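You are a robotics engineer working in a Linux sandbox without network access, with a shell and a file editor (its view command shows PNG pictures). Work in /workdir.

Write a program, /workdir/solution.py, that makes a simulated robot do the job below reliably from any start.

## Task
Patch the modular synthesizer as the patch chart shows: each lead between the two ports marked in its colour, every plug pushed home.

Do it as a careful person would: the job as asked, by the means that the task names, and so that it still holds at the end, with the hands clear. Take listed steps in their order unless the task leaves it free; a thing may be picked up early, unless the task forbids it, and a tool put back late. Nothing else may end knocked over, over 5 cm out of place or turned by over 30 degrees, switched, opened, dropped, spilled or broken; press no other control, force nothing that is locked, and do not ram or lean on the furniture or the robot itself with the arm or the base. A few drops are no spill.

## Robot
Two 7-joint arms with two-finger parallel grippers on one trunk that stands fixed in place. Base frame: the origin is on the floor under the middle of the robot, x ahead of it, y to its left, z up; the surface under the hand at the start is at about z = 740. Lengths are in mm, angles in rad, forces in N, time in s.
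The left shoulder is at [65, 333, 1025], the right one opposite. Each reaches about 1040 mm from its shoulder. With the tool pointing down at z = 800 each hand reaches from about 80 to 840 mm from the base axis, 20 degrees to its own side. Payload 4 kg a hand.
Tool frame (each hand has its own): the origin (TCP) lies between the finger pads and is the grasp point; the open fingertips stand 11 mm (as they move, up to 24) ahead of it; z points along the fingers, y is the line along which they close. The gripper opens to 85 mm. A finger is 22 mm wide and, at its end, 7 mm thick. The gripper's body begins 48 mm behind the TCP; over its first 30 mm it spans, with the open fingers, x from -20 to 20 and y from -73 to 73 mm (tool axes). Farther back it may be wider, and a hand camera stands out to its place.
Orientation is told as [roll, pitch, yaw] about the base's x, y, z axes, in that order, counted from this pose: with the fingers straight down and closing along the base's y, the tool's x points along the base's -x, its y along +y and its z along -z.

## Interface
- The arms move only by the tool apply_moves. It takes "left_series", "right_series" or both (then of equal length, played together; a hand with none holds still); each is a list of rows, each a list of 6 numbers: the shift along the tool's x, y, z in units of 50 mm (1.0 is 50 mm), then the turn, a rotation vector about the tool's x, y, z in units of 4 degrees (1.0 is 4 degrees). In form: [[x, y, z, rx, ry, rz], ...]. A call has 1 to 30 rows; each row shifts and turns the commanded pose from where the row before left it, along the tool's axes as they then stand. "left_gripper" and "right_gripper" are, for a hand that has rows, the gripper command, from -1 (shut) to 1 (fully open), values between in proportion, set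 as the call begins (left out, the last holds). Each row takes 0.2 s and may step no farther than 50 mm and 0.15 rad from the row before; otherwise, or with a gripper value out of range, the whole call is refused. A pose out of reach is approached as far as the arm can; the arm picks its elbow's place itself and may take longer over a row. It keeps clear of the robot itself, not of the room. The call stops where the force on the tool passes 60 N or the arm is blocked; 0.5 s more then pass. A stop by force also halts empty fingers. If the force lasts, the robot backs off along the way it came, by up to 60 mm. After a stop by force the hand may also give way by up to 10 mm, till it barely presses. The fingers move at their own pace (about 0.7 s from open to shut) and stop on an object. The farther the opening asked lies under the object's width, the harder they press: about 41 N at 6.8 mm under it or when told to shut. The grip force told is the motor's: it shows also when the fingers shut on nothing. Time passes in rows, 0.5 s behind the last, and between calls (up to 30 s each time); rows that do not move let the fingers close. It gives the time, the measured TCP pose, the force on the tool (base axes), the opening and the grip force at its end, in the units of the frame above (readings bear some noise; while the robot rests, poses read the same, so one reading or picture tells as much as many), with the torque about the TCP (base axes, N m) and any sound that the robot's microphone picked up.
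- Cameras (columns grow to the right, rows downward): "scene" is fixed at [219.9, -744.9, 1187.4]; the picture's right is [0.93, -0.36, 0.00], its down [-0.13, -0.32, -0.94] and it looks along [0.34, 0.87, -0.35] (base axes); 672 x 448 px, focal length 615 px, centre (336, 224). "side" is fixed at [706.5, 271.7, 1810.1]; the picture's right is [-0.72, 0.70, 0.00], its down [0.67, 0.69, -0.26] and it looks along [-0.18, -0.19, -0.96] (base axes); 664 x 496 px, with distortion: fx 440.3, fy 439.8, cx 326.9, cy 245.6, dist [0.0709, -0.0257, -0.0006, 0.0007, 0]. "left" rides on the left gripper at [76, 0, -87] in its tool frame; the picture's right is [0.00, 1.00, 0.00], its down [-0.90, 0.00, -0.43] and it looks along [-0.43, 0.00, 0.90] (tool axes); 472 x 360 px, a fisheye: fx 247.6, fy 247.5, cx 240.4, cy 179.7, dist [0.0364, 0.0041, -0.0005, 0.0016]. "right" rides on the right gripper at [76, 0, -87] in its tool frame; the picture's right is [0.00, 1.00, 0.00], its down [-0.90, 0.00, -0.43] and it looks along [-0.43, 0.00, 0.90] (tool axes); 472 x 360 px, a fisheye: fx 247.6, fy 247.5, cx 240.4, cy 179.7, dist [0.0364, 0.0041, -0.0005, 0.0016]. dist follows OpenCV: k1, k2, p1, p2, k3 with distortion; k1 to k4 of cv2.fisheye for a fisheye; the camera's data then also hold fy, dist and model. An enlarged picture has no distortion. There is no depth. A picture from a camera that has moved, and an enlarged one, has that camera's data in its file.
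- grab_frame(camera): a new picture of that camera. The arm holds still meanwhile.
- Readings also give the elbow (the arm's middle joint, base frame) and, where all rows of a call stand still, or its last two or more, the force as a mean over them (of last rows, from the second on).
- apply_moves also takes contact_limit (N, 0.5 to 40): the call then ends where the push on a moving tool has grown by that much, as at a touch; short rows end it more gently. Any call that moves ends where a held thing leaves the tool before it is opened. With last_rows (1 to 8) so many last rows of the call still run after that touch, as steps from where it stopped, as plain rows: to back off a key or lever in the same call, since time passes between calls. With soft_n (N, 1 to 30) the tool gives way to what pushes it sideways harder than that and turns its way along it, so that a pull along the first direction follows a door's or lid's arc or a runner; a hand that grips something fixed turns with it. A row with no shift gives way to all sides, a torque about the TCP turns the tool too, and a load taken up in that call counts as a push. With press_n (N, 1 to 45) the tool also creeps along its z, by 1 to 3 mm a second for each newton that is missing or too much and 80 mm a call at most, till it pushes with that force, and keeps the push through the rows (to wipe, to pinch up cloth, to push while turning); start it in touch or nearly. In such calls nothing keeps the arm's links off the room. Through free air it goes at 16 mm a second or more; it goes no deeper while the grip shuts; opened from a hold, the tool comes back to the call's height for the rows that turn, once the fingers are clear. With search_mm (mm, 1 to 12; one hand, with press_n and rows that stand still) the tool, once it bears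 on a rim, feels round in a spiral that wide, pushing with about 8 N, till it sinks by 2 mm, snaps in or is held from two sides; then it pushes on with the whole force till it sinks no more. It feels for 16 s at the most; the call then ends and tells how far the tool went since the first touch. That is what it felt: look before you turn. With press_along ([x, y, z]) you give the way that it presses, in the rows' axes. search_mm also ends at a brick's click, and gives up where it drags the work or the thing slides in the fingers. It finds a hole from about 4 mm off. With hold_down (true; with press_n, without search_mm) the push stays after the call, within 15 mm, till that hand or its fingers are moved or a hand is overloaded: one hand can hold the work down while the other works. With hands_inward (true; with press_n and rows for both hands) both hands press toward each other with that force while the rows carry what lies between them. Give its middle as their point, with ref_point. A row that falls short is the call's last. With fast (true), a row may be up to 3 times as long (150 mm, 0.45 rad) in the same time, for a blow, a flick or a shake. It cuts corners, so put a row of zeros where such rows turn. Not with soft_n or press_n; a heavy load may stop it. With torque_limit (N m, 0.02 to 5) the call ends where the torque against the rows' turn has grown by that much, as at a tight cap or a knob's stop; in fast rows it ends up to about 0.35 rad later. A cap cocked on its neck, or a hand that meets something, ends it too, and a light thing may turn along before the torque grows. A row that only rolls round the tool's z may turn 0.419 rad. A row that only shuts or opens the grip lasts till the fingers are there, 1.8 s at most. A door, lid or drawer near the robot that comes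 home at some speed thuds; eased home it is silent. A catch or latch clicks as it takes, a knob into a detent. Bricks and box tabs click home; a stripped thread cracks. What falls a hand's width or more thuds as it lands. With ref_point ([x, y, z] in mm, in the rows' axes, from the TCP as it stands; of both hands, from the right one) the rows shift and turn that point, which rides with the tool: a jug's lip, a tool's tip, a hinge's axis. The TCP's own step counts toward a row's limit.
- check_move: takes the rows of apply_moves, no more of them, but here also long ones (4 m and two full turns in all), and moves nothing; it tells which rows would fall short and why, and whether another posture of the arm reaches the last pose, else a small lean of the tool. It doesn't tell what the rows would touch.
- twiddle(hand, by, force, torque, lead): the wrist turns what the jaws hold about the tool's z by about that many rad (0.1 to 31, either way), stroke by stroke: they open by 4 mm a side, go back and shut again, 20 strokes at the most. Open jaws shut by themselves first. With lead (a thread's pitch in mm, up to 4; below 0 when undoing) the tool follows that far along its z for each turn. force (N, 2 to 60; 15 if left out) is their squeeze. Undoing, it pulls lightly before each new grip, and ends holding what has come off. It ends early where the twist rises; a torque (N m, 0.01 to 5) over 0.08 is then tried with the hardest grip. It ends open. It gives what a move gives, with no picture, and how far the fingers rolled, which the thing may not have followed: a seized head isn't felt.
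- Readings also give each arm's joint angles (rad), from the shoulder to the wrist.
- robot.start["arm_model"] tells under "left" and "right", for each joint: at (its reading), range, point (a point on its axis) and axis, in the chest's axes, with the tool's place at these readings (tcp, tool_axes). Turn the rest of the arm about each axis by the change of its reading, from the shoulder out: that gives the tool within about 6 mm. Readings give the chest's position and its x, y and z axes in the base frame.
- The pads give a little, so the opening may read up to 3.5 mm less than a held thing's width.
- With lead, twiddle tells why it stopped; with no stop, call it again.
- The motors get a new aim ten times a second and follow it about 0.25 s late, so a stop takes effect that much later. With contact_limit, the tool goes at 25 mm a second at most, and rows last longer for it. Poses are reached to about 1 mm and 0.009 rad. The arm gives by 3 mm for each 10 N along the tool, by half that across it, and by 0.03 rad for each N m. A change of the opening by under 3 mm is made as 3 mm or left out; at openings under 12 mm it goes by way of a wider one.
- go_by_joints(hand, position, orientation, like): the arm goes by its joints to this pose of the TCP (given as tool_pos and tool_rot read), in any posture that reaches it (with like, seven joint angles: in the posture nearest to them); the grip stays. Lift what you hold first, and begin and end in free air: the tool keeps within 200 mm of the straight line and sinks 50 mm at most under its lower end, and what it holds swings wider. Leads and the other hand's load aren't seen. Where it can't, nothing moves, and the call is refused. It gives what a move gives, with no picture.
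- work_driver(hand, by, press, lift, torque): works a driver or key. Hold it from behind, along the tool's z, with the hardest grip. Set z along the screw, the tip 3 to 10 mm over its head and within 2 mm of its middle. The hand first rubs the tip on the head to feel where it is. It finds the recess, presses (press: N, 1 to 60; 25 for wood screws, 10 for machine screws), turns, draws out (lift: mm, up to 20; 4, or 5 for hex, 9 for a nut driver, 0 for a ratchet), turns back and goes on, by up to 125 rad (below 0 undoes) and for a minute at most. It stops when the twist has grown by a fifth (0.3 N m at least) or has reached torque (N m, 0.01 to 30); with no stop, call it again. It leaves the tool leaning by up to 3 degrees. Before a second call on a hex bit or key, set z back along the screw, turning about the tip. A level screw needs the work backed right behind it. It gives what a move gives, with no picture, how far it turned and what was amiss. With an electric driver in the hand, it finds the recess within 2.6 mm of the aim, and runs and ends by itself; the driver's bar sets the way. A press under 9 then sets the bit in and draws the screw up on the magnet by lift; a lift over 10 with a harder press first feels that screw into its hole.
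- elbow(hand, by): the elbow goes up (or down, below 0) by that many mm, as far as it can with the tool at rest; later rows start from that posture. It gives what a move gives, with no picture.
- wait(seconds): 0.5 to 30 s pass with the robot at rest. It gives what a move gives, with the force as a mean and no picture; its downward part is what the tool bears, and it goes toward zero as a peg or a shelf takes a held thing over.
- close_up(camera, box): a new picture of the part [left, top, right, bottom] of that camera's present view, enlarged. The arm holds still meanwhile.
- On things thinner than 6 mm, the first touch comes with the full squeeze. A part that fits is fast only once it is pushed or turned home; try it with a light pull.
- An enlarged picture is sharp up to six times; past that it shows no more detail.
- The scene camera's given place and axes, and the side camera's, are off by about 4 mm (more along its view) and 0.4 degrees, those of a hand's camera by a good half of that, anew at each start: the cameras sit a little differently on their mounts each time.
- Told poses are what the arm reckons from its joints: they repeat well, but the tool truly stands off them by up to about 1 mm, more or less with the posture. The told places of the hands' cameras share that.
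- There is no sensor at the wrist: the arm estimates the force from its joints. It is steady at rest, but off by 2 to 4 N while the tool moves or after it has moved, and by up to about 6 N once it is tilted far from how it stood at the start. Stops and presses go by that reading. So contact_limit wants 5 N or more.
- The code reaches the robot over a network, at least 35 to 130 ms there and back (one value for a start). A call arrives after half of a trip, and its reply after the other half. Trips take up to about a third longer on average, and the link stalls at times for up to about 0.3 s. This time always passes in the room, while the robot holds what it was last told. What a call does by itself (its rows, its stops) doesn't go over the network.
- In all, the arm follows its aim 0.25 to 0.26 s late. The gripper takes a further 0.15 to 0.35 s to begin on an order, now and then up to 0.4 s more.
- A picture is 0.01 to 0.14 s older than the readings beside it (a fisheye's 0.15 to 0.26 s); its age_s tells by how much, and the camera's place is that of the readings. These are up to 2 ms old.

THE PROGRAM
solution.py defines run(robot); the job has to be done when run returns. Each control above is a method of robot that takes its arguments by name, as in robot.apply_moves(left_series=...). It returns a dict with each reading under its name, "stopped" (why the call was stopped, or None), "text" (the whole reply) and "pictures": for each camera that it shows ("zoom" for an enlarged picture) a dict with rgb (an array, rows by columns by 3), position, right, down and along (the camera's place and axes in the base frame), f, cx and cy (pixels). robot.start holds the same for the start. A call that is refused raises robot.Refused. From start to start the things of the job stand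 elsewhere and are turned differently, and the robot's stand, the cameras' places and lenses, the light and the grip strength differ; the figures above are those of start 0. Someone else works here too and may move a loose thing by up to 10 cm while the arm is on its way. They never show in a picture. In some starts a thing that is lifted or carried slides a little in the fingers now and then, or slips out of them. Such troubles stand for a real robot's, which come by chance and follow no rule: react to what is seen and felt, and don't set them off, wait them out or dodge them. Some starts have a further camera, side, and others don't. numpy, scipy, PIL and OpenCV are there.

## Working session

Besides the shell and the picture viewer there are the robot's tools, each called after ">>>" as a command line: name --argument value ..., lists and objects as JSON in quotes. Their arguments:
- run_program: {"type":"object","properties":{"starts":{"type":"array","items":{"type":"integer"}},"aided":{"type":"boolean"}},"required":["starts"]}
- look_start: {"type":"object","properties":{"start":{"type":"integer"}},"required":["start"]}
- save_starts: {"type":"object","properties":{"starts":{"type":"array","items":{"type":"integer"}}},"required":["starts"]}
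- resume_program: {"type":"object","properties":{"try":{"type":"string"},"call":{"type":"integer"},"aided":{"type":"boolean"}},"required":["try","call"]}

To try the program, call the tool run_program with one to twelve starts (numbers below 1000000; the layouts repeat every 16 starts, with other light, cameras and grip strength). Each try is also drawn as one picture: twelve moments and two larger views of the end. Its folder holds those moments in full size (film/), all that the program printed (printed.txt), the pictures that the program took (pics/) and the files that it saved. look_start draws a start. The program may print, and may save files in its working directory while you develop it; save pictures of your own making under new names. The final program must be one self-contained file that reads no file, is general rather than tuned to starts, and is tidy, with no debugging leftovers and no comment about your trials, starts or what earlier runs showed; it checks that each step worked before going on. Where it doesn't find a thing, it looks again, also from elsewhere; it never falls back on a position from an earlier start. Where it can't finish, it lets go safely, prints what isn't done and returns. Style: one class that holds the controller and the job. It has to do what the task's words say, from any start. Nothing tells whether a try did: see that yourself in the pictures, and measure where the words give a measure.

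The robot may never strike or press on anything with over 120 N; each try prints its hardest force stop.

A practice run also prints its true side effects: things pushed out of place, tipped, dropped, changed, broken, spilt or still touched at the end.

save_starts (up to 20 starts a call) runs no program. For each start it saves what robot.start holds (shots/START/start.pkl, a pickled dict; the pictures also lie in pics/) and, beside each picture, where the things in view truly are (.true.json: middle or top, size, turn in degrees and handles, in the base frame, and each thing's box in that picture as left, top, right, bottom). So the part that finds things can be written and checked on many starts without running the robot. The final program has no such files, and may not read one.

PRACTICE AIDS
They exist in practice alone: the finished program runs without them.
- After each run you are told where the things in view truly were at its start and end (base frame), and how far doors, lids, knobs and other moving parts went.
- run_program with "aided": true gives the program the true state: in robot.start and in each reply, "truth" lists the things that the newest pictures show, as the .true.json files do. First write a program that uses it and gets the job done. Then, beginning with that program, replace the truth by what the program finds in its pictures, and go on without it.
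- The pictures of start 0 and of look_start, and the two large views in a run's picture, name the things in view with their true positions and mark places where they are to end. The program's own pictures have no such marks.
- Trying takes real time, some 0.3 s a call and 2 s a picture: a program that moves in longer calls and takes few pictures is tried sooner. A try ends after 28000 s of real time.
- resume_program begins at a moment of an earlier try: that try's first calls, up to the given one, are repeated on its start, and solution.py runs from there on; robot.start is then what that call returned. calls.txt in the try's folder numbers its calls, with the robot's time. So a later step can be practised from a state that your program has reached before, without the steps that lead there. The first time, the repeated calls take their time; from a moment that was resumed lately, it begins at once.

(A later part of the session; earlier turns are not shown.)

>>> run_program --starts '[8012,8013,8004,8006,8001,8009,8011,8014]'

```text
start 8012: the program ran to its end; ended at 1426 s after 730 calls; force stops 0; side effects: none; picture: runs/049_start8012/film.png
truly, at the start (base frame, mm): red lead middle [467.0, 415.0, 742.0]; red plug middle [452.0, 321.0, 744.0], turned 39.0 degrees; red plug middle [492.0, 323.0, 744.0], turned 147.0 degrees; yellow lead middle [527.0, -167.0, 742.0]; yellow plug middle [542.0, -72.0, 744.0], turned 134.0 degrees; yellow plug middle [579.0, -87.0, 744.0], turned 6.0 degrees; blue lead middle [611.0, 434.0, 742.0]; blue plug middle [572.0, 347.0, 744.0], turned 24.0 degrees; blue plug middle [611.0, 339.0, 744.0], turned 132.0 degrees; green lead middle [700.0, -182.0, 742.0]; green plug middle [655.0, -98.0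, 744.0], turned 171.0 degrees; green plug middle [693.0, -87.0, 744.0], turned 43.0 degrees; orange lead middle [710.0, 466.0, 743.0]; orange plug middle [681.0, 374.0, 744.0], turned 174.0 degrees; orange plug middle [720.0, 372.0, 744.0], turned 173.0 degrees; purple lead middle [780.0, -167.0, 742.0]
truly, at the end (base frame, mm): red lead middle [694.0, 228.0, 875.0]; red plug middle [659.0, 252.0, 801.0], turned -164.0 degrees; red plug middle [658.0, 204.0, 801.0], turned 167.0 degrees; yellow lead middle [674.0, 209.0, 875.0]; yellow plug middle [657.0, 156.0, 801.0], turned -29.0 degrees; yellow plug middle [626.0, 252.0, 801.0], turned 12.0 degrees; blue lead middle [669.0, 161.0, 878.0]; blue plug middle [656.0, 108.0, 801.0], turned -147.0 degrees; blue plug middle [625.0, 204.0, 801.0], turned 145.0 degrees; green lead middle [655.0, 108.0, 877.0]; green plug middle [622.0, 60.0, 800.0], turned -25.0 degrees; green plug middle [624.0, 156.0, 800.0], turned 4.0 degrees; orange lead middle [654.0, 108.0, 867.0]; orange plug middle [590.0, 109.0, 801.0], turned -162.0 degrees; orange plug middle [655.0, 60.0, 801.0], turned -158.0 degrees; purple lead middle [662.0, 63.0, 831.0]
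Trouble: the lead slipped out of the left hand.
Trouble: the lead slipped out of the right hand.
Trouble: the lead slipped out of the right hand.
Trouble: the black lead is no longer where it was.
Trouble: the black lead by the wall was missed.
Trouble: the black lead by the wall was missed.
All leads are patched.
seated 14 sim 1426.3 real 1580

start 8013: the program ran to its end; ended at 1220 s after 671 calls; force stops 0; side effects: none; picture: runs/049_start8013/film.png
truly, at the start (base frame, mm): red lead middle [479.0, 356.0, 742.0]; red plug middle [476.0, 260.0, 744.0], turned 47.0 degrees; red plug middle [516.0, 267.0, 744.0], turned 154.0 degrees; yellow lead middle [551.0, -147.0, 742.0]; yellow plug middle [576.0, -55.0, 744.0], turned 128.0 degrees; yellow plug middle [612.0, -73.0, 744.0], turned -1.0 degrees; blue lead middle [653.0, 469.0, 742.0]; blue plug middle [618.0, 380.0, 744.0], turned 8.0 degrees; blue plug middle [657.0, 373.0, 744.0], turned 144.0 degrees; green lead middle [680.0, -196.0, 742.0]; green plug middle [661.0, -103.0, 744.0], turned 154.0 degrees; green plug middle [701.0, -103.0, 744.0], turned 26.0 degrees; orange lead middle [715.0, 495.0, 743.0]; orange plug middle [690.0, 408.0, 744.0], turned 14.0 degrees; orange plug middle [730.0, 404.0, 744.0], turned 147.0 degrees; purple lead middle [740.0, -177.0, 742.0]
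truly, at the end (base frame, mm): red lead middle [741.0, 247.0, 876.0]; red plug middle [705.0, 264.0, 801.0], turned -143.0 degrees; red plug middle [711.0, 217.0, 801.0], turned 176.0 degrees; yellow lead middle [726.0, 225.0, 875.0]; yellow plug middle [717.0, 169.0, 801.0], turned -18.0 degrees; yellow plug middle [672.0, 260.0, 800.0], turned 18.0 degrees; blue lead middle [717.0, 174.0, 884.0]; blue plug middle [723.0, 121.0, 801.0], turned -161.0 degrees; blue plug middle [678.0, 213.0, 800.0], turned 165.0 degrees; green lead middle [723.0, 121.0, 876.0]; green plug middle [696.0, 70.0, 800.0], turned -16.0 degrees; green plug middle [684.0, 165.0, 800.0], turned 19.0 degrees; orange lead middle [717.0, 119.0, 871.0]; orange plug middle [658.0, 113.0, 801.0], turned -155.0 degrees; orange plug middle [729.0, 74.0, 800.0], turned -144.0 degrees; purple lead middle [736.0, 82.0, 833.0]
Trouble: the lead slipped out of the left hand.
All leads are patched.
seated 14 sim 1220.2 real 1471

start 8004: the program ran to its end; ended at 1192 s after 634 calls; force stops 0; side effects: none; picture: runs/049_start8004/film.png
truly, at the start (base frame, mm): red lead middle [403.0, 320.0, 742.0]; red plug middle [429.0, 228.0, 744.0], turned 64.0 degrees; red plug middle [464.0, 247.0, 744.0], turned 172.0 degrees; yellow lead middle [516.0, -164.0, 742.0]; yellow plug middle [442.0, -103.0, 744.0], turned -167.0 degrees; yellow plug middle [473.0, -78.0, 744.0], turned 74.0 degrees; blue lead middle [583.0, 441.0, 742.0]; blue plug middle [557.0, 350.0, 744.0], turned 26.0 degrees; blue plug middle [597.0, 350.0, 744.0], turned 163.0 degrees; green lead middle [560.0, -77.0, 745.0]; green plug middle [495.0, -10.0, 744.0], turned -151.0 degrees; green plug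 middle [528.0, 13.0, 744.0], turned -146.0 degrees; orange lead middle [662.0, 439.0, 742.0]; orange plug middle [635.0, 349.0, 744.0], turned 15.0 degrees; orange plug middle [675.0, 346.0, 744.0], turned 156.0 degrees; purple lead middle [590.0, -212.0, 742.0]
truly, at the end (base frame, mm): red lead middle [721.0, 189.0, 876.0]; red plug middle [687.0, 210.0, 801.0], turned -151.0 degrees; red plug middle [686.0, 162.0, 800.0], turned 170.0 degrees; yellow lead middle [703.0, 169.0, 873.0]; yellow plug middle [686.0, 114.0, 801.0], turned -23.0 degrees; yellow plug middle [654.0, 211.0, 800.0], turned 9.0 degrees; blue lead middle [703.0, 114.0, 873.0]; blue plug middle [653.0, 163.0, 801.0], turned 179.0 degrees; blue plug middle [685.0, 66.0, 801.0], turned 174.0 degrees; green lead middle [671.0, 65.0, 884.0]; green plug middle [651.0, 19.0, 800.0], turned -92.0 degrees; green plug middle [653.0, 115.0, 800.0], turned 81.0 degrees; orange lead middle [682.0, 64.0, 870.0]; orange plug middle [619.0, 67.0, 801.0], turned -163.0 degrees; orange plug middle [684.0, 18.0, 801.0], turned -160.0 degrees; purple lead middle [694.0, 22.0, 834.0]
Trouble: the lead slipped out of the right hand.
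All leads are patched.
seated 14 sim 1192.0 real 1409

start 8006: the program ran to its end; ended at 3596 s after 1352 calls; force stops 0; side effects: none; picture: runs/049_start8006/film.png
truly, at the start (base frame, mm): red lead middle [518.0, 298.0, 742.0]; red plug middle [501.0, 204.0, 744.0], turned 38.0 degrees; red plug middle [541.0, 205.0, 744.0], turned 146.0 degrees; yellow lead middle [555.0, -198.0, 742.0]; yellow plug middle [561.0, -102.0, 744.0], turned 142.0 degrees; yellow plug middle [600.0, -113.0, 744.0], turned 16.0 degrees; blue lead middle [646.0, 425.0, 742.0]; blue plug middle [614.0, 334.0, 744.0], turned 29.0 degrees; blue plug middle [654.0, 329.0, 744.0], turned 137.0 degrees; green lead middle [527.0, -108.0, 742.0]; green plug middle [520.0, -12.0, 744.0], turned 154.0 degrees; green plug middle [560.0, -17.0, 744.0], turned 27.0 degrees; orange lead middle [755.0, 304.0, 742.0]; orange plug middle [776.0, 226.0, 744.0], turned 25.0 degrees; orange plug middle [816.0, 229.0, 744.0], turned 159.0 degrees; purple lead middle [814.0, -223.0, 742.0]
truly, at the end (base frame, mm): red lead middle [718.0, 212.0, 856.0]; red plug middle [682.0, 176.0, 801.0], turned -156.0 degrees; red plug middle [681.0, 224.0, 801.0], turned 138.0 degrees; yellow lead middle [687.0, 180.0, 885.0]; yellow plug middle [648.0, 224.0, 801.0], turned -23.0 degrees; yellow plug middle [683.0, 128.0, 801.0], turned 48.0 degrees; blue lead middle [689.0, 134.0, 884.0]; blue plug middle [649.0, 176.0, 801.0], turned -142.0 degrees; blue plug middle [684.0, 80.0, 801.0], turned 170.0 degrees; green lead middle [552.0, -544.0, 752.0]; green plug middle [515.0, -654.0, 745.0], turned -29.0 degrees; green plug middle [594.0, -437.0, 745.0], turned -27.0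 degrees; orange lead middle [634.0, 64.0, 844.0]; orange plug middle [685.0, 32.0, 801.0], turned -122.0 degrees; orange plug middle [618.0, 79.0, 801.0], turned -111.0 degrees; purple lead middle [691.0, 38.0, 833.0]
 on the table.
Trouble: the green lead was not found on the table.
Trouble: the green lead was not found on the table.
Trouble: the black lead is no longer where it was.
Trouble: the black lead is no longer where it was.
Trouble: the black lead is no longer where it was.
Trouble: the black lead is no longer where it was.
Trouble: the black lead is no longer where it was.
Trouble: the black lead is no longer where it was.
Trouble: the green lead was not found on the table.
Trouble: the green lead was not found on the table.
Trouble: the green lead was not found on the table.
Trouble: the green lead was not found on the table.
Trouble: the green lead was not found on the table.
Trouble: the green lead was not found on the table.
Trouble: the black lead is no longer where it was.
Trouble: the black lead is no longer where it was.
Trouble: the black lead is no longer where it was.
Trouble: the black lead is no longer where it was.
Trouble: the black lead is no longer where it was.
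Trouble: the black lead is no longer where it was.
Trouble: the green lead was not found on the table.
Trouble: the green lead was not found on the table.
Trouble: the green lead was not found on the table.
Trouble: the green lead was not found on the table.
Trouble: the green lead was not found on the table.
Trouble: the green lead was not found on the table.
Trouble: the black lead is no longer where it was.
Trouble: the black lead is no longer where it was.
Trouble: the black lead is no longer where it was.
Trouble: the black lead is no longer where it was.
Trouble: the black lead is no longer where it was.
Trouble: the black lead is no longer where it was.
Traceback (most recent call last):
  File "solution.py", line 1534, in run
    try: P.work()
         ~~~~~~^^
  File "solution.py", line 1424, in work
    self.patch(colour, self.chart[colour])
    ~~~~~~~~~~^^^^^^^^^^^^^^^^^^^^^^^^^^^^
  File "solution.py", line 1405, in patch
    if not any(self.attempt(self.let_go, colour, pair) for _ in range(2)):
           ~~~^^^^^^^^^^^^^^^^^^^^^^^^^^^^^^^^^^^^^^^^^^^^^^^^^^^^^^^^^^^
  File "solution.py", line 1405, in <genexpr>
    if not any(self.attempt(self.let_go, colour, pair) for _ in range(2)):
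               ~~~~~~~~~~~~^^^^^^^^^^^^^^^^^^^^^^^^^^^
  File "solution.py", line 1530, in attempt
    if s.troubles > CAP: raise SystemError('too many troubles')
                         ^^^^^^^^^^^^^^^^^^^^^^^^^^^^^^^^^^^^^^
SystemError: too many troubles
seated 10 sim 3595.9 real 2853

start 8001: the program ran to its end; ended at 1542 s after 834 calls; force stops 0; side effects: none; picture: runs/049_start8001/film.png
truly, at the start (base frame, mm): red lead middle [453.0, 412.0, 742.0]; red plug middle [481.0, 320.0, 744.0], turned 47.0 degrees; red plug middle [515.0, 339.0, 745.0], turned -160.0 degrees; yellow lead middle [419.0, -98.0, 742.0]; yellow plug middle [454.0, -9.0, 744.0], turned 121.0 degrees; yellow plug middle [488.0, -32.0, 744.0], turned -8.0 degrees; blue lead middle [544.0, 306.0, 742.0]; blue plug middle [508.0, 215.0, 744.0], turned 61.0 degrees; blue plug middle [548.0, 213.0, 744.0], turned 141.0 degrees; green lead middle [575.0, -259.0, 742.0]; green plug middle [550.0, -166.0, 744.0], turned 158.0 degrees; green plug middle [590.0, -164.0, 744.0], turned 29.0 degrees; orange lead middle [653.0, 430.0, 742.0]; orange plug middle [640.0, 335.0, 744.0], turned 41.0 degrees; orange plug middle [680.0, 338.0, 744.0], turned 148.0 degrees; purple lead middle [760.0, -245.0, 742.0]
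truly, at the end (base frame, mm): red lead middle [735.0, 187.0, 872.0]; red plug middle [702.0, 213.0, 801.0], turned -162.0 degrees; red plug middle [695.0, 166.0, 801.0], turned 156.0 degrees; yellow lead middle [716.0, 175.0, 867.0]; yellow plug middle [688.0, 118.0, 801.0], turned 5.0 degrees; yellow plug middle [669.0, 218.0, 800.0], turned 8.0 degrees; blue lead middle [698.0, 119.0, 876.0]; blue plug middle [681.0, 71.0, 801.0], turned -163.0 degrees; blue plug middle [662.0, 170.0, 801.0], turned 111.0 degrees; green lead middle [680.0, 65.0, 867.0]; green plug middle [641.0, 28.0, 800.0], turned -13.0 degrees; green plug middle [655.0, 123.0, 801.0], turned -65.0 degrees; orange lead middle [681.0, 71.0, 865.0]; orange plug middle [616.0, 80.0, 801.0], turned -166.0 degrees; orange plug middle [674.0, 23.0, 801.0], turned -173.0 degrees; purple lead middle [681.0, 34.0, 839.0]
Trouble: the lead slipped out of the left hand.
Trouble: the lead slipped out of the right hand.
Trouble: the lead slipped out of the left hand.
Trouble: the lead slipped out of the right hand.
Trouble: the purple lead is no longer where it was.
Trouble: the lead slipped out of the right hand.
Trouble: the lead slipped out of the left hand.
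All leads are patched.
seated 14 sim 1542.2 real 1795

start 8009: the program ran to its end; ended at 1187 s after 647 calls; force stops 0; side effects: none; picture: runs/049_start8009/film.png
truly, at the start (base frame, mm): red lead middle [543.0, 526.0, 742.0]; red plug middle [540.0, 430.0, 744.0], turned 46.0 degrees; red plug middle [579.0, 437.0, 744.0], turned 154.0 degrees; yellow lead middle [605.0, -54.0, 745.0]; yellow plug middle [543.0, 18.0, 744.0], turned 34.0 degrees; yellow plug middle [578.0, 37.0, 744.0], turned 32.0 degrees; blue lead middle [491.0, 377.0, 742.0]; blue plug middle [515.0, 284.0, 744.0], turned 62.0 degrees; blue plug middle [550.0, 301.0, 744.0], turned 170.0 degrees; green lead middle [635.0, -158.0, 742.0]; green plug middle [654.0, -64.0, 744.0], turned 121.0 degrees; green plug middle [691.0, -80.0, 744.0], turned -2.0 degrees; orange lead middle [698.0, 501.0, 742.0]; orange plug middle [688.0, 406.0, 744.0], turned 27.0 degrees; orange plug middle [728.0, 410.0, 744.0], turned 162.0 degrees; purple lead middle [797.0, -117.0, 742.0]
truly, at the end (base frame, mm): red lead middle [752.0, 284.0, 875.0]; red plug middle [717.0, 305.0, 801.0], turned -152.0 degrees; red plug middle [718.0, 257.0, 801.0], turned 169.0 degrees; yellow lead middle [734.0, 263.0, 872.0]; yellow plug middle [719.0, 209.0, 801.0], turned -21.0 degrees; yellow plug middle [684.0, 304.0, 801.0], turned -9.0 degrees; blue lead middle [728.0, 213.0, 881.0]; blue plug middle [720.0, 161.0, 801.0], turned -147.0 degrees; blue plug middle [685.0, 256.0, 801.0], turned 139.0 degrees; green lead middle [714.0, 162.0, 881.0]; green plug middle [688.0, 112.0, 800.0], turned -24.0 degrees; green plug middle [686.0, 208.0, 801.0], turned 13.0 degrees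; orange lead middle [713.0, 163.0, 869.0]; orange plug middle [721.0, 113.0, 801.0], turned -59.0 degrees; orange plug middle [654.0, 159.0, 801.0], turned 105.0 degrees; purple lead middle [727.0, 118.0, 832.0]
Trouble: the lead slipped out of the left hand.
All leads are patched.
seated 14 sim 1187.2 real 1313

start 8011: the program ran to its end; ended at 1329 s after 683 calls; force stops 0; side effects: none; picture: runs/049_start8011/film.png
truly, at the start (base frame, mm): red lead middle [414.0, 377.0, 742.0]; red plug middle [399.0, 283.0, 744.0], turned 39.0 degrees; red plug middle [439.0, 284.0, 744.0], turned 146.0 degrees; yellow lead middle [551.0, -215.0, 742.0]; yellow plug middle [515.0, -126.0, 744.0], turned 165.0 degrees; yellow plug middle [554.0, -119.0, 744.0], turned 36.0 degrees; blue lead middle [578.0, 427.0, 742.0]; blue plug middle [554.0, 335.0, 744.0], turned 34.0 degrees; blue plug middle [593.0, 333.0, 744.0], turned 141.0 degrees; green lead middle [634.0, -214.0, 742.0]; green plug middle [605.0, -123.0, 744.0], turned 161.0 degrees; green plug middle [645.0, -119.0, 744.0], turned 32.0 degrees; orange lead middle [660.0, 439.0, 742.0]; orange plug middle [631.0, 348.0, 744.0], turned 23.0 degrees; orange plug middle [671.0, 346.0, 744.0], turned 158.0 degrees; purple lead middle [744.0, -196.0, 742.0]
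truly, at the end (base frame, mm): red lead middle [639.0, 198.0, 871.0]; red plug middle [599.0, 221.0, 801.0], turned -151.0 degrees; red plug middle [603.0, 173.0, 801.0], turned 172.0 degrees; yellow lead middle [614.0, 179.0, 880.0]; yellow plug middle [566.0, 218.0, 801.0], turned -17.0 degrees; yellow plug middle [608.0, 125.0, 801.0], turned 51.0 degrees; blue lead middle [619.0, 133.0, 880.0]; blue plug middle [570.0, 170.0, 801.0], turned -142.0 degrees; blue plug middle [613.0, 78.0, 801.0], turned 173.0 degrees; green lead middle [614.0, 78.0, 875.0]; green plug middle [585.0, 27.0, 801.0], turned -24.0 degrees; green plug middle [575.0, 122.0, 800.0], turned 17.0 degrees; orange lead middle [613.0, 70.0, 870.0]; orange plug middle [547.0, 71.0, 801.0], turned -170.0 degrees; orange plug middle [618.0, 30.0, 801.0], turned -160.0 degrees; purple lead middle [624.0, 34.0, 833.0]
Trouble: the lead slipped out of the right hand.
Trouble: the lead slipped out of the left hand.
All leads are patched.
seated 14 sim 1328.5 real 1570

start 8014: the program ran to its end; ended at 3242 s after 1436 calls; force stops 0; side effects: none; picture: runs/049_start8014/film.png
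truly, at the start (base frame, mm): red lead middle [496.0, 397.0, 742.0]; red plug middle [491.0, 301.0, 744.0], turned 45.0 degrees; red plug middle [530.0, 308.0, 744.0], turned 153.0 degrees; yellow lead middle [457.0, -169.0, 742.0]; yellow plug middle [446.0, -74.0, 744.0], turned 150.0 degrees; yellow plug middle [486.0, -78.0, 744.0], turned 21.0 degrees; blue lead middle [450.0, 327.0, 742.0]; blue plug middle [433.0, 232.0, 744.0], turned 38.0 degrees; blue plug middle [473.0, 234.0, 744.0], turned 146.0 degrees; green lead middle [624.0, -216.0, 742.0]; green plug middle [596.0, -125.0, 744.0], turned 132.0 degrees; green plug middle [636.0, -121.0, 744.0], turned 25.0 degrees; orange lead middle [657.0, 408.0, 743.0]; orange plug middle [621.0, 318.0, 744.0], turned 166.0 degrees; orange plug middle [660.0, 314.0, 745.0], turned -173.0 degrees; purple lead middle [675.0, -232.0, 744.0]
truly, at the end (base frame, mm): red lead middle [683.0, 196.0, 881.0]; red plug middle [657.0, 163.0, 801.0], turned -144.0 degrees; red plug middle [654.0, 211.0, 801.0], turned 133.0 degrees; yellow lead middle [666.0, 169.0, 882.0]; yellow plug middle [621.0, 209.0, 801.0], turned -29.0 degrees; yellow plug middle [660.0, 115.0, 801.0], turned 56.0 degrees; blue lead middle [670.0, 123.0, 880.0]; blue plug middle [624.0, 161.0, 801.0], turned -145.0 degrees; blue plug middle [663.0, 68.0, 801.0], turned 175.0 degrees; green lead middle [662.0, 69.0, 877.0]; green plug middle [633.0, 17.0, 801.0], turned -18.0 degrees; green plug middle [627.0, 113.0, 800.0], turned 17.0 degrees; orange lead middle [662.0, 63.0, 869.0]; orange plug middle [597.0, 63.0, 800.0], turned -148.0 degrees; orange plug middle [666.0, 20.0, 801.0], turned -169.0 degrees; purple lead middle [667.0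, 14.0, 844.0]
Trouble: the lead slipped out of the right hand.
Trouble: the orange plug did not go home.
Trouble: the black lead is no longer where it was.
Trouble: the black lead by the wall was missed.
Trouble: the black lead by the wall was missed.
Trouble: the black lead by the wall was missed.
Trouble: the black lead by the wall was missed.
Trouble: the black lead by the wall was missed.
Trouble: the black lead by the wall was missed.
Trouble: the black lead by the wall was missed.
Trouble: the black lead by the wall was missed.
Trouble: the black lead by the wall was missed.
Trouble: the black lead by the wall was missed.
Trouble: the black lead by the wall was missed.
Trouble: the black lead by the wall was missed.
Trouble: the black lead by the wall was missed.
Trouble: the black lead by the wall was missed.
Trouble: the black lead by the wall was missed.
Trouble: the black lead by the wall was missed.
Trouble: the black lead by the wall was missed.
Not done, these leads are not patched: black.
seated 12 sim 3241.6 real 2736
```

```bash
cd /workdir; wc -l main.py; awk '/STEP black/{f=1} f' runs/049_start8014/log.txt | head -150
```

```text
1435 main.py
## STEP black {'left': None, 'right': None}
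568 t1040 go_by |r n0 [533.9 -47.1 924.3] w19.9 F[ 1.  1. -4.] q[ 0.8  0.5  0.4  2.3  0.2 -0.6 -0.3] el[ 197. -188. 1397.] 
569 t1043 go_by |r n0 [516.6 -93.9 955.4] w19.9 F[ 1. -0. -2.] q[ 0.7  0.4  0.6  2.3  1.  -0.8 -0.6] el[ 192. -232. 1412.] 
570 t1045 go_by |r n0 [ 501.  -133.   981.9] w19.9 F[-1.  2. -2.] q[ 0.5  0.4  0.7  2.2  1.5 -1.1 -0.8] el[ 200. -261. 1416.] 
571 t1049 go_by |r n0 [ 450.  -265.1 1069.6] w19.9 F[-2. -2. -2.] q[ 1.   0.3  1.3  1.6  2.7 -1.4 -1.4] el[ 143. -227. 1424.] 
572 t1058 go_by |l n0 [ 694.8  308.  1029.8] w19.9 F[-1.  1.  2.] q[ 0.2  0.9  0.6  0.6  2.7 -1.8  1.6] el[ 387.  278. 1284.] 
573 close_up {'camera': 'left', 'box': [145, 13, 352, 213]}
## TROUBLE the black lead is no longer where it was
## STEP black {'left': None, 'right': None}
574 t1067 go_by |l n0 [ 449.7  320.3 1070.2] w19.9 F[1. 1. 1.] q[ 0.8  0.3  1.3  1.6  2.7 -1.5 -1.2] el[ 162.  234. 1422.] 
575 t1069 go_by |l n0 [ 608.8  370.9 1019.3] w19.9 F[-1.  1.  0.] q[ 0.3  0.7  0.7  1.1  2.7 -1.5 -1.2] el[ 313.  267. 1355.] 
576 grab_frame {'camera': 'left'}
## wall 499.89762331701445 410.0 card [871.6 102.  880.4]
## lying black 290 0.62 [316.7 473.3 743.9] no truth;
577 close_up {'camera': 'left', 'box': [346, 132, 424, 226]}
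## lying black 60 0.75 [316.4 474.  743.9] no truth;
578 t1075 go_by |l n0 [ 316.7  374.2 1030.1] w19.9 F[1. 1. 2.] q[ 1.5  0.4  2.1  2.   2.8 -1.3  0.5] el[  84.  175. 1416.] 
579 close_up {'camera': 'left', 'box': [187, 11, 411, 231]}
## lying black 100 0.74 [317.6 472.8 743.9] no truth;
## grasp c114.5 NO behind 120.0 [201.3 444.9] lean[16. 11.]
580 t1081 go_by |l n0 [ 399.7  369.9 1019.9] w19.9 F[0. 0. 1.] q[ 1.   0.3  1.5  1.8  2.8 -1.3 -1. ] el[ 142.  214. 1421.] 
581 close_up {'camera': 'left', 'box': [263, 121, 404, 213]}
582 t1086 go_by |l n0 [ 400.2  375.  1029.5] w19.9 F[-0.  1.  1.] q[ 1.   0.3  1.5  1.8  2.8 -1.3  0.5] el[ 137.  226. 1425.] 
583 t1088 apply |l n7 [399.8 430.3 849.7] w0.0 F[-0.  2.  1.] q[ 1.   0.9  1.3  2.2  2.6 -0.6  0.5] el[ 240.   40. 1271.] 
584 t1090 apply |l n7 [400.  459.6 790.6] w0.0 F[1. 1. 1.] q[ 0.9  1.   1.1  2.2  2.5 -0.4  0.6] el[ 299.   67. 1250.] 
585 t1094 apply |l n23 [399.6 480.9 789.5] w0.0 F[-1.  1.  1.] q[ 0.8  1.   1.1  2.2  2.5 -0.3  0.6] el[ 315.   89. 1256.] stopped in row 17 (left hand): the force on the tool changed by as much as was asked; the commanded pose now lies on the row's line, as far along as the tool got
586 t1095 apply |l n9 [399.5 480.9 789.6] w0.0 F[-0.  1.  1.] q[ 0.8  1.   1.1  2.2  2.5 -0.3  0.6] el[ 315.   88. 1256.] stopped in row 3 (left hand): the force on the tool changed by as much as was asked; the commanded pose now lies on the row's line, as far along as the tool got
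587 t1096 apply |l n2 [400.1 479.5 789.4] w0.0 F[-0.  2.  1.] q[ 0.8  1.   1.1  2.2  2.5 -0.3  0.6] el[ 314.   87. 1256.] 
588 t1098 apply |l n4 [399.6 479.5 773.1] w0.0 F[0. 2. 2.] q[ 0.8  1.   1.   2.2  2.5 -0.3  0.6] el[ 325.   90. 1247.] 
589 t1100 apply |l n17 [400.1 479.1 762.4] w0.0 F[0. 1. 3.] q[ 0.7  1.   1.   2.2  2.4 -0.3  0.6] el[ 332.   93. 1241.] stopped in row 11 (left hand): the force on the tool changed by as much as was asked; the commanded pose now lies on the row's line, as far along as the tool got
590 t1102 apply |l n10 [400.  478.9 762.4] w0.0 F[-0.  1.  2.] q[ 0.7  1.   1.   2.2  2.4 -0.3  0.6] el[ 332.   92. 1241.] stopped in row 4 (left hand): the force on the tool changed by as much as was asked; the commanded pose now lies on the row's line, as far along as the tool got
591 t1103 apply |l n2 [400.1 478.9 763.3] w0.0 F[-0.  2.  2.] q[ 0.7  1.   1.   2.2  2.4 -0.3  0.6] el[ 331.   92. 1241.] 
## touch -0.7
592 t1105 apply |l n11 [400.2 433.8 763.9] w0.0 F[1. 3. 0.] q[ 0.9  1.1  1.   2.2  2.4 -0.4  0.5] el[ 296.   44. 1224.] 
593 t1107 apply |l n7 [399.9 413.5 763.9] w0.0 F[-0.  1.  1.] q[ 0.2  0.7  0.6  2.2  2.3 -0.5  1.1] el[ 321.  292. 1352.] 
594 t1109 apply |l n2 [400.1 413.8 762.5] w42.3 F[-0.  1.  1.] q[ 0.2  0.7  0.6  2.2  2.3 -0.5  1. ] el[ 325.  287. 1349.] 
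595 t1110 apply |l n1 [400.2 413.8 762.5] w42.3 F[-0.  1.  1.] q[ 0.2  0.7  0.6  2.2  2.3 -0.5  1. ] el[ 325.  287. 1349.] 
596 t1111 apply |l n4 [399.8 385.6 762.4] w42.3 F[-1.  1.  2.] q[ 0.3  0.7  0.6  2.2  2.3 -0.5  1. ] el[ 318.  267. 1351.] 
597 t1113 apply |l n1 [400. 386. 764.] w0.0 F[-0.  0.  8.] q[ 0.3  0.7  0.6  2.2  2.3 -0.5  1. ] el[ 317.  268. 1352.] 
598 t1114 apply |l n1 [400.1 386.1 763.8] w42.7 F[1. 1. 1.] q[ 0.3  0.7  0.6  2.2  2.3 -0.5  1. ] el[ 317.  267. 1352.] 
## TROUBLE the black lead by the wall was missed
## STEP black {'left': None, 'right': None}
599 t1116 apply |l n5 [399.5 379.7 827.6] w42.7 F[ 1.  0. -0.] q[ 0.4  0.5  0.8  2.2  2.5 -0.7  0.8] el[ 260.  247. 1386.] 
600 t1119 apply |l n12 [ 399.4  375.2 1029.9] w42.7 F[-0. -0. -1.] q[ 0.8  0.1  1.   1.8  3.  -1.2  0.3] el[ 113.  291. 1440.] MARGIN j5 0.05 
601 t1124 go_by |l n0 [ 450.3  320.1 1070. ] w42.7 F[0. 1. 1.] q[ 0.8  0.3  1.3  1.6  2.7 -1.5 -1.3] el[ 160.  236. 1423.] 
602 t1126 go_by |l n0 [ 608.3  370.6 1019.7] w42.7 F[-0. -0.  2.] q[ 0.3  0.7  0.7  1.1  2.7 -1.5 -1.2] el[ 312.  267. 1356.] 
603 grab_frame {'camera': 'left'}
## wall 499.89762331701445 410.0 card [871.6 102.  880.4]
## lying black 290 0.62 [316.7 473.3 743.9] no truth;
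604 close_up {'camera': 'left', 'box': [346, 133, 424, 226]}
## lying black 60 0.75 [316.2 473.9 743.9] no truth;
605 t1129 go_by |l n0 [ 449.6  320.2 1070.2] w42.7 F[0. 1. 1.] q[ 0.8  0.3  1.2  1.6  2.7 -1.5 -1.3] el[ 160.  239. 1423.] 
606 t1131 go_by |r n0 [ 608.2 -174.9 1019.8] w19.9 F[-0. -0. -2.] q[ 0.6  0.7  0.7  1.   2.7 -1.5 -1.6] el[ 295. -185. 1343.] 
607 grab_frame {'camera': 'right'}
## lying black 290 0.52 [ 649.4 -334.5  743.9] no truth; 0.47 [ 570.9 -335.1  743.9] no truth;
608 close_up {'camera': 'right', 'box': [210, 163, 320, 252]}
609 close_up {'camera': 'right', 'box': [163, 163, 273, 252]}
610 t1134 go_by |r n0 [ 449.9 -265.2 1070.3] w19.9 F[ 0. -0. -2.] q[ 1.   0.3  1.3  1.6  2.7 -1.4 -1.4] el[ 144. -224. 1423.] 
611 t1136 go_by |l n0 [ 400.2  129.6 1019.9] w42.7 F[-0.  1. -0.] q[ 1.4  0.4  1.2  1.7  2.8 -1.3 -1.7] el[ 102.  176. 1414.] 
612 grab_frame {'camera': 'left'}
613 t1140 go_by |l n0 [ 450.1  320.3 1070.2] w42.7 F[-0. -1. -0.] q[ 0.8  0.3  1.2  1.6  2.7 -1.5 -1.3] el[ 162.  238. 1423.] 
614 t1141 go_by |r n0 [ 399.6 -119.3 1020.2] w19.9 F[ 0. -0. -1.] q[ 1.4  0.4  1.1  1.7  2.8 -1.3 -1.7] el[ 102. -175. 1414.] 
615 grab_frame {'camera': 'right'}
## lying black 290 0.48 [ 440.9 -277.3  743.9] no truth;
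616 close_up {'camera': 'right', 'box': [210, 163, 320, 252]}
617 t1144 go_by |r n0 [ 450.  -265.2 1070.3] w19.9 F[-1.  0. -1.] q[ 1.   0.3  1.3  1.6  2.7 -1.5 -1.4] el[ 146. -223. 1423.] 
618 t1154 go_by |l n0 [ 708.3  355.  1020.2] w42.7 F[-1.  0. -0.] q[ 0.1  0.9  0.5  0.6  2.7 -1.7  1.8] el[ 392.  303. 1282.] 
619 grab_frame {'camera': 'left'}
620 t1163 go_by |l n0 [ 449.5  319.3 1069.5] w42.7 F[1. 1. 2.] q[ 0.8  0.3  1.3  1.6  2.7 -1.5 -1.3] el[ 160.  237. 1423.] 
621 t1172 go_by |r n0 [ 688.2 -190.2 1019.6] w19.9 F[-1. -1. -0.] q[ 0.4  0.9  0.6  0.5  2.7 -1.8  1.5] el[ 381. -219. 1273.] 
622 grab_frame {'camera': 'right'}
## lying black 290 0.50 [722.5 -34.3 743.9] no truth;
623 close_up {'camera': 'right', 'box': [163, 162, 274, 252]}
624 t1182 go_by |r n0 [ 450.  -264.9 1070.7] w19.9 F[-1.  1. -2.] q[ 1.   0.3  1.3  1.6  2.7 -1.4 -1.4] el[ 143. -224. 1423.] 
625 t1192 go_by |l n0 [ 420.   355.2 1020.1] w42.7 F[-0.  0.  1.] q[ 0.9  0.3  1.3  1.8  2.8 -1.3  2. ] el[ 146.  235. 1426.] 
626 grab_frame {'camera': 'left'}
## lying black 290 0.72 [316.1 471.8 743.9] no truth;
627 t1203 go_by |l n0 [ 449.9  320.1 1070.1] w42.7 F[-0.  1. -0.] q[ 0.8  0.3  1.3  1.6  2.7 -1.5 -1.2] el[ 162.  235. 1422.] 
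628 t1211 go_by |r n0 [ 400.5   -0.2 1020.1] w19.9 F[ 0. -1. -1.] q[ 1.3  0.5  0.8  1.4  2.8 -1.4  1.1] el[ 126. -140. 1394.] 
629 grab_frame {'camera': 'right'}
## lying black 290 0.57 [436.2 157.8 743.9] no truth; 0.54 [358.7 157.6 743.9] no truth;
630 close_up {'camera': 'right', 'box': [163, 163, 274, 252]}
631 close_up {'camera': 'right', 'box': [210, 163, 320, 252]}
632 t1220 go_by |r n0 [ 450.  -265.4 1069.6] w19.9 F[ 0.  2. -2.] q[ 1.   0.3  1.3  1.6  2.7 -1.4 -1.4] el[ 144. -224. 1423.] 
633 t1226 go_by |l n0 [ 316.6  374.8 1030.3] w42.7 F[1. 1. 0.] q[ 1.5  0.4  2.1  2.   2.8 -1.3  0.5] el[  85.  178. 1417.] 
634 close_up {'camera': 'left', 'box': [187, 11, 411, 232]}
## lying black 100 0.75 [317.5 472.6 743.9] no truth;
## grasp c117.8 NO behind 120.0 [201.5 444.3] lean[16. 11.]
635 t1231 go_by |l n0 [ 399.8  369.7 1020.3] w42.7 F[-1.  0.  0.] q[ 1.   0.3  1.5  1.8  2.8 -1.3 -1. ] el[ 142.  217. 1422.] 
636 close_up {'camera': 'left', 'box': [263, 122, 404, 213]}
637 t1237 go_by |l n0 [ 400.2  374.8 1029.6] w42.7 F[1. 2. 0.] q[ 1.   0.3  1.5  1.8  2.8 -1.3  0.5] el[ 136.  227. 1426.] 
638 t1239 apply |l n7 [398.7 430.  849.6] w0.0 F[0. 2. 1.] q[ 1.   0.9  1.3  2.2  2.6 -0.6  0.5] el[ 240.   40. 1271.] 
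639 t1241 apply |l n7 [400.  460.6 790.2] w0.0 F[-0.  2.  1.] q[ 0.9  1.   1.1  2.2  2.5 -0.4  0.6] el[ 300.   67. 1249.] 
640 t1244 apply |l n23 [400.3 481.  789.5] w0.0 F[-1.  1.  1.] q[ 0.8  1.   1.1  2.2  2.5 -0.3  0.6] el[ 316.   88. 1255.] stopped in row 17 (left hand): the force on the tool changed by as much as was asked; the commanded pose now lies on the row's line, as far along as the tool got
641 t1246 apply |l n10 [400.3 481.  789.6] w0.0 F[-0.  1.  1.] q[ 0.8  1.   1.1  2.2  2.5 -0.3  0.6] el[ 316.   88. 1255.] stopped in row 4 (left hand): the force on the tool changed by as much as was asked; the commanded pose now lies on the row's line, as far along as the tool got
642 t1247 apply |l n2 [400.8 479.6 789.5] w0.0 F[-0.  1.  2.] q[ 0.8  1.   1.1  2.2  2.5 -0.3  0.6] el[ 315.   86. 1254.] 
643 t1248 apply |l n4 [400.3 479.7 773.4] w0.0 F[0. 2. 2.] q[ 0.8  1.   1.   2.2  2.5 -0.3  0.6] el[ 325.   89. 1245.] 
644 t1251 apply |l n17 [400.6 479.2 762.1] w0.0 F[-1.  2.  2.] q[ 0.7  1.   1.   2.2  2.4 -0.3  0.6] el[ 333.   91. 1239.] stopped in row 11 (left hand): the force on the tool changed by as much as was asked; the commanded pose now lies on the row's line, as far along as the tool got
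645 t1252 apply |l n9 [400.6 479.1 762.1] w0.0 F[-1.  2.  2.] q[ 0.7  1.   1.   2.2  2.4 -0.3  0.6] el[ 333.   91. 1239.] stopped in row 3 (left hand): the force on the tool changed by as much as was asked; the commanded pose now lies on the row's line, as far along as the tool got
646 t1253 apply |l n2 [400.5 479.1 762.9] w0.0 F[-1.  2.  1.] q[ 0.7  1.   1.   2.2  2.4 -0.3  0.6] el[ 332.   91. 1240.] 
## touch -1.0
647 t1256 apply |l n11 [400.5 433.9 763.4] w0.0 F[1. 4. 2.] q[ 0.9  1.1  1.   2.2  2.4 -0.4  0.5] el[ 296.   44. 1224.] 
648 t1258 apply |l n7 [400.9 413.5 764.1] w0.0 F[0. 2. 0.] q[ 0.2  0.7  0.6  2.2  2.3 -0.5  1.1] el[ 322.  289. 1351.] 
649 t1259 apply |l n2 [400.2 414.3 762.2] w42.3 F[0. 0. 2.] q[ 0.2  0.7  0.6  2.2  2.3 -0.5  1. ] el[ 325.  288. 1349.] 
650 t1259 apply |l n1 [400.2 414.3 762.2] w42.3 F[0. 0. 2.] q[ 0.2  0.7  0.6  2.2  2.3 -0.5  1. ] el[ 325.  288. 1349.] 
651 t1261 apply |l n4 [400.2 386.  762.2] w42.3 F[1. 1. 2.] q[ 0.3  0.7  0.6  2.2  2.3 -0.5  1. ] el[ 318.  268. 1351.] 
652 t1262 apply |l n1 [400.6 385.9 763.9] w0.0 F[-0.  0.  7.] q[ 0.3  0.7  0.6  2.2  2.3 -0.5  1. ] el[ 317.  268. 1352.] 
653 t1264 apply |l n1 [400.5 386.  763.7] w42.7 F[-1.  0.  1.] q[ 0.3  0.7  0.6  2.2  2.3 -0.5  1. ] el[ 317.  268. 1352.] 
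## TROUBLE the black lead by the wall was missed
## STEP black {'left': None, 'right': None}
654 t1266 apply |l n5 [399.7 379.9 827.7] w42.7 F[-0.  2.  1.] q[ 0.4  0.5  0.8  2.2  2.5 -0.7  0.8] el[ 260.  246. 1385.] 
655 t1269 apply |l n12 [ 399.7  375.6 1029.6] w42.7 F[-1.  0.  0.] q[ 0.8  0.1  1.   1.8  3.  -1.2  0.3] el[ 114.  289. 1440.] MARGIN j5 0.05 
656 t1274 go_by |l n0 [ 450.4  320.2 1069.9] w42.7 F[-1. -0.  1.] q[ 0.8  0.3  1.3  1.6  2.7 -1.5 -1.2] el[ 162.  235. 1422.] 
657 t1276 go_by |l n0 [ 608.5  369.7 1019.8] w42.7 F[-1.  0.  1.] q[ 0.3  0.7  0.7  1.1  2.7 -1.5 -1.2] el[ 313.  267. 1355.] 
658 grab_frame {'camera': 'left'}
## wall 498.89762331701445 409.0 card [871.6 102.  880.4]
## lying black 290 0.61 [316.1 472.9 743.9] no truth;
659 close_up {'camera': 'left', 'box': [346, 133, 424, 226]}
## lying black 60 0.76 [318.2 474.1 743.9] no truth;
660 t1279 go_by |l n0 [ 449.5  318.6 1069.7] w42.7 F[0. 2. 0.] q[ 0.8  0.3  1.3  1.6  2.7 -1.5 -1.3] el[ 160.  237. 1423.] 
661 t1281 go_by |r n0 [ 608.7 -175.3 1020.1] w19.9 F[-2. -1. -1.] q[ 0.6  0.7  0.7  1.   2.7 -1.5 -1.6] el[ 295. -185. 1343.] 
662 grab_frame {'camera': 'right'}
## lying black 290 0.51 [ 650.5 -333.2  743.9] no truth; 0.46 [ 572.3 -334.1  743.9] no truth;
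663 close_up {'camera': 'right', 'box': [210, 162, 320, 252]}
664 close_up {'camera': 'right', 'box': [162, 163, 273, 252]}
665 t1284 go_by |r n0 [ 449.7 -264.9 1069.8] w19.9 F[ 0.  1. -2.] q[ 1.   0.3  1.3  1.6  2.7 -1.5 -1.4] el[ 144. -224. 1423.] 
666 t1286 go_by |l n0 [ 400.2  129.9 1019.9] w42.7 F[0. 1. 0.] q[ 1.4  0.4  1.2  1.7  2.8 -1.3 -1.7] el[ 101.  178. 1415.] 
667 grab_frame {'camera': 'left'}
668 t1289 go_by |l n0 [ 449.9  318.8 1069.9] w42.7 F[ 1. -1.  1.] q[ 0.8  0.3  1.3  1.6  2.7 -1.5 -1.3] el[ 161.  237. 1423.] 
669 t1291 go_by |r n0 [ 399.9 -119.6 1019.7] w19.9 F[-1.  1. -1.] q[ 1.4  0.4  1.1  1.7  2.8 -1.3 -1.7] el[ 102. -175. 1414.] 
670 grab_frame {'camera': 'right'}
## lying black 290 0.49 [ 441.1 -276.3  743.9] no truth; 0.47 [593.5 -59.8 743.9] no truth;
671 close_up {'camera': 'right', 'box': [209, 162, 320, 252]}
672 close_up {'camera': 'right', 'box': [307, 22, 418, 145]}
673 t1294 go_by |r n0 [ 450.3 -265.3 1070.4] w19.9 F[-2.  0. -2.] q[ 1.   0.3  1.3  1.6  2.7 -1.5 -1.4] el[ 146. -224. 1423.] 
674 t1303 go_by |l n0 [ 708.8  355.3 1019.7] w42.7 F[0. 1. 2.] q[ 0.1  0.9  0.5  0.6  2.7 -1.7  1.8] el[ 391.  303. 1283.] 
675 grab_frame {'camera': 'left'}
676 t1313 go_by |l n0 [ 450.1  319.1 1070.2] w42.7 F[0. 1. 1.] q[ 0.8  0.3  1.3  1.6  2.7 -1.5 -1.2] el[ 163.  234. 1422.] 
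677 t1322 go_by |r n0 [ 688.5 -189.7 1020.7] w19.9 F[-1.  0. -0.] q[ 0.4  0.9  0.6  0.5  2.7 -1.8  1.5] el[ 380. -219. 1275.] 
678 grab_frame {'camera': 'right'}
679 t1331 go_by |r n0 [ 449.7 -264.9 1069.7] w19.9 F[ 0.  0. -1.] q[ 1.   0.3  1.3  1.6  2.7 -1.5 -1.4] el[ 145. -221. 1422.] 
680 t1341 go_by |l n0 [ 420.   354.7 1020. ] w42.7 F[0. 0. 2.] q[ 0.9  0.3  1.3  1.8  2.8 -1.3  2. ] el[ 146.  235. 1426.] 
681 grab_frame {'camera': 'left'}
## lying black 290 0.77 [314.9 471.2 743.9] no truth; 0.49 [570.8 241.4 743.9] no truth;
682 close_up {'camera': 'left', 'box': [273, 136, 384, 233]}
683 t1352 go_by |l n0 [ 450.1  319.4 1069.9] w42.7 F[-1.  1.  1.] q[ 0.8  0.3  1.3  1.6  2.7 -1.5 -1.3] el[ 161.  237. 1423.] 
684 t1360 go_by |r n0 [ 399.9   -0.1 1020. ] w19.9 F[-0. -0. -1.] q[ 1.3  0.5  0.8  1.4  2.8 -1.4  1.1] el[ 127. -142. 1395.] 
685 grab_frame {'camera': 'right'}
## lying black 290 0.56 [434.4 159.6 743.9] no truth; 0.53 [357.  159.1 743.9] no truth;
686 close_up {'camera': 'right', 'box': [163, 163, 274, 252]}
```

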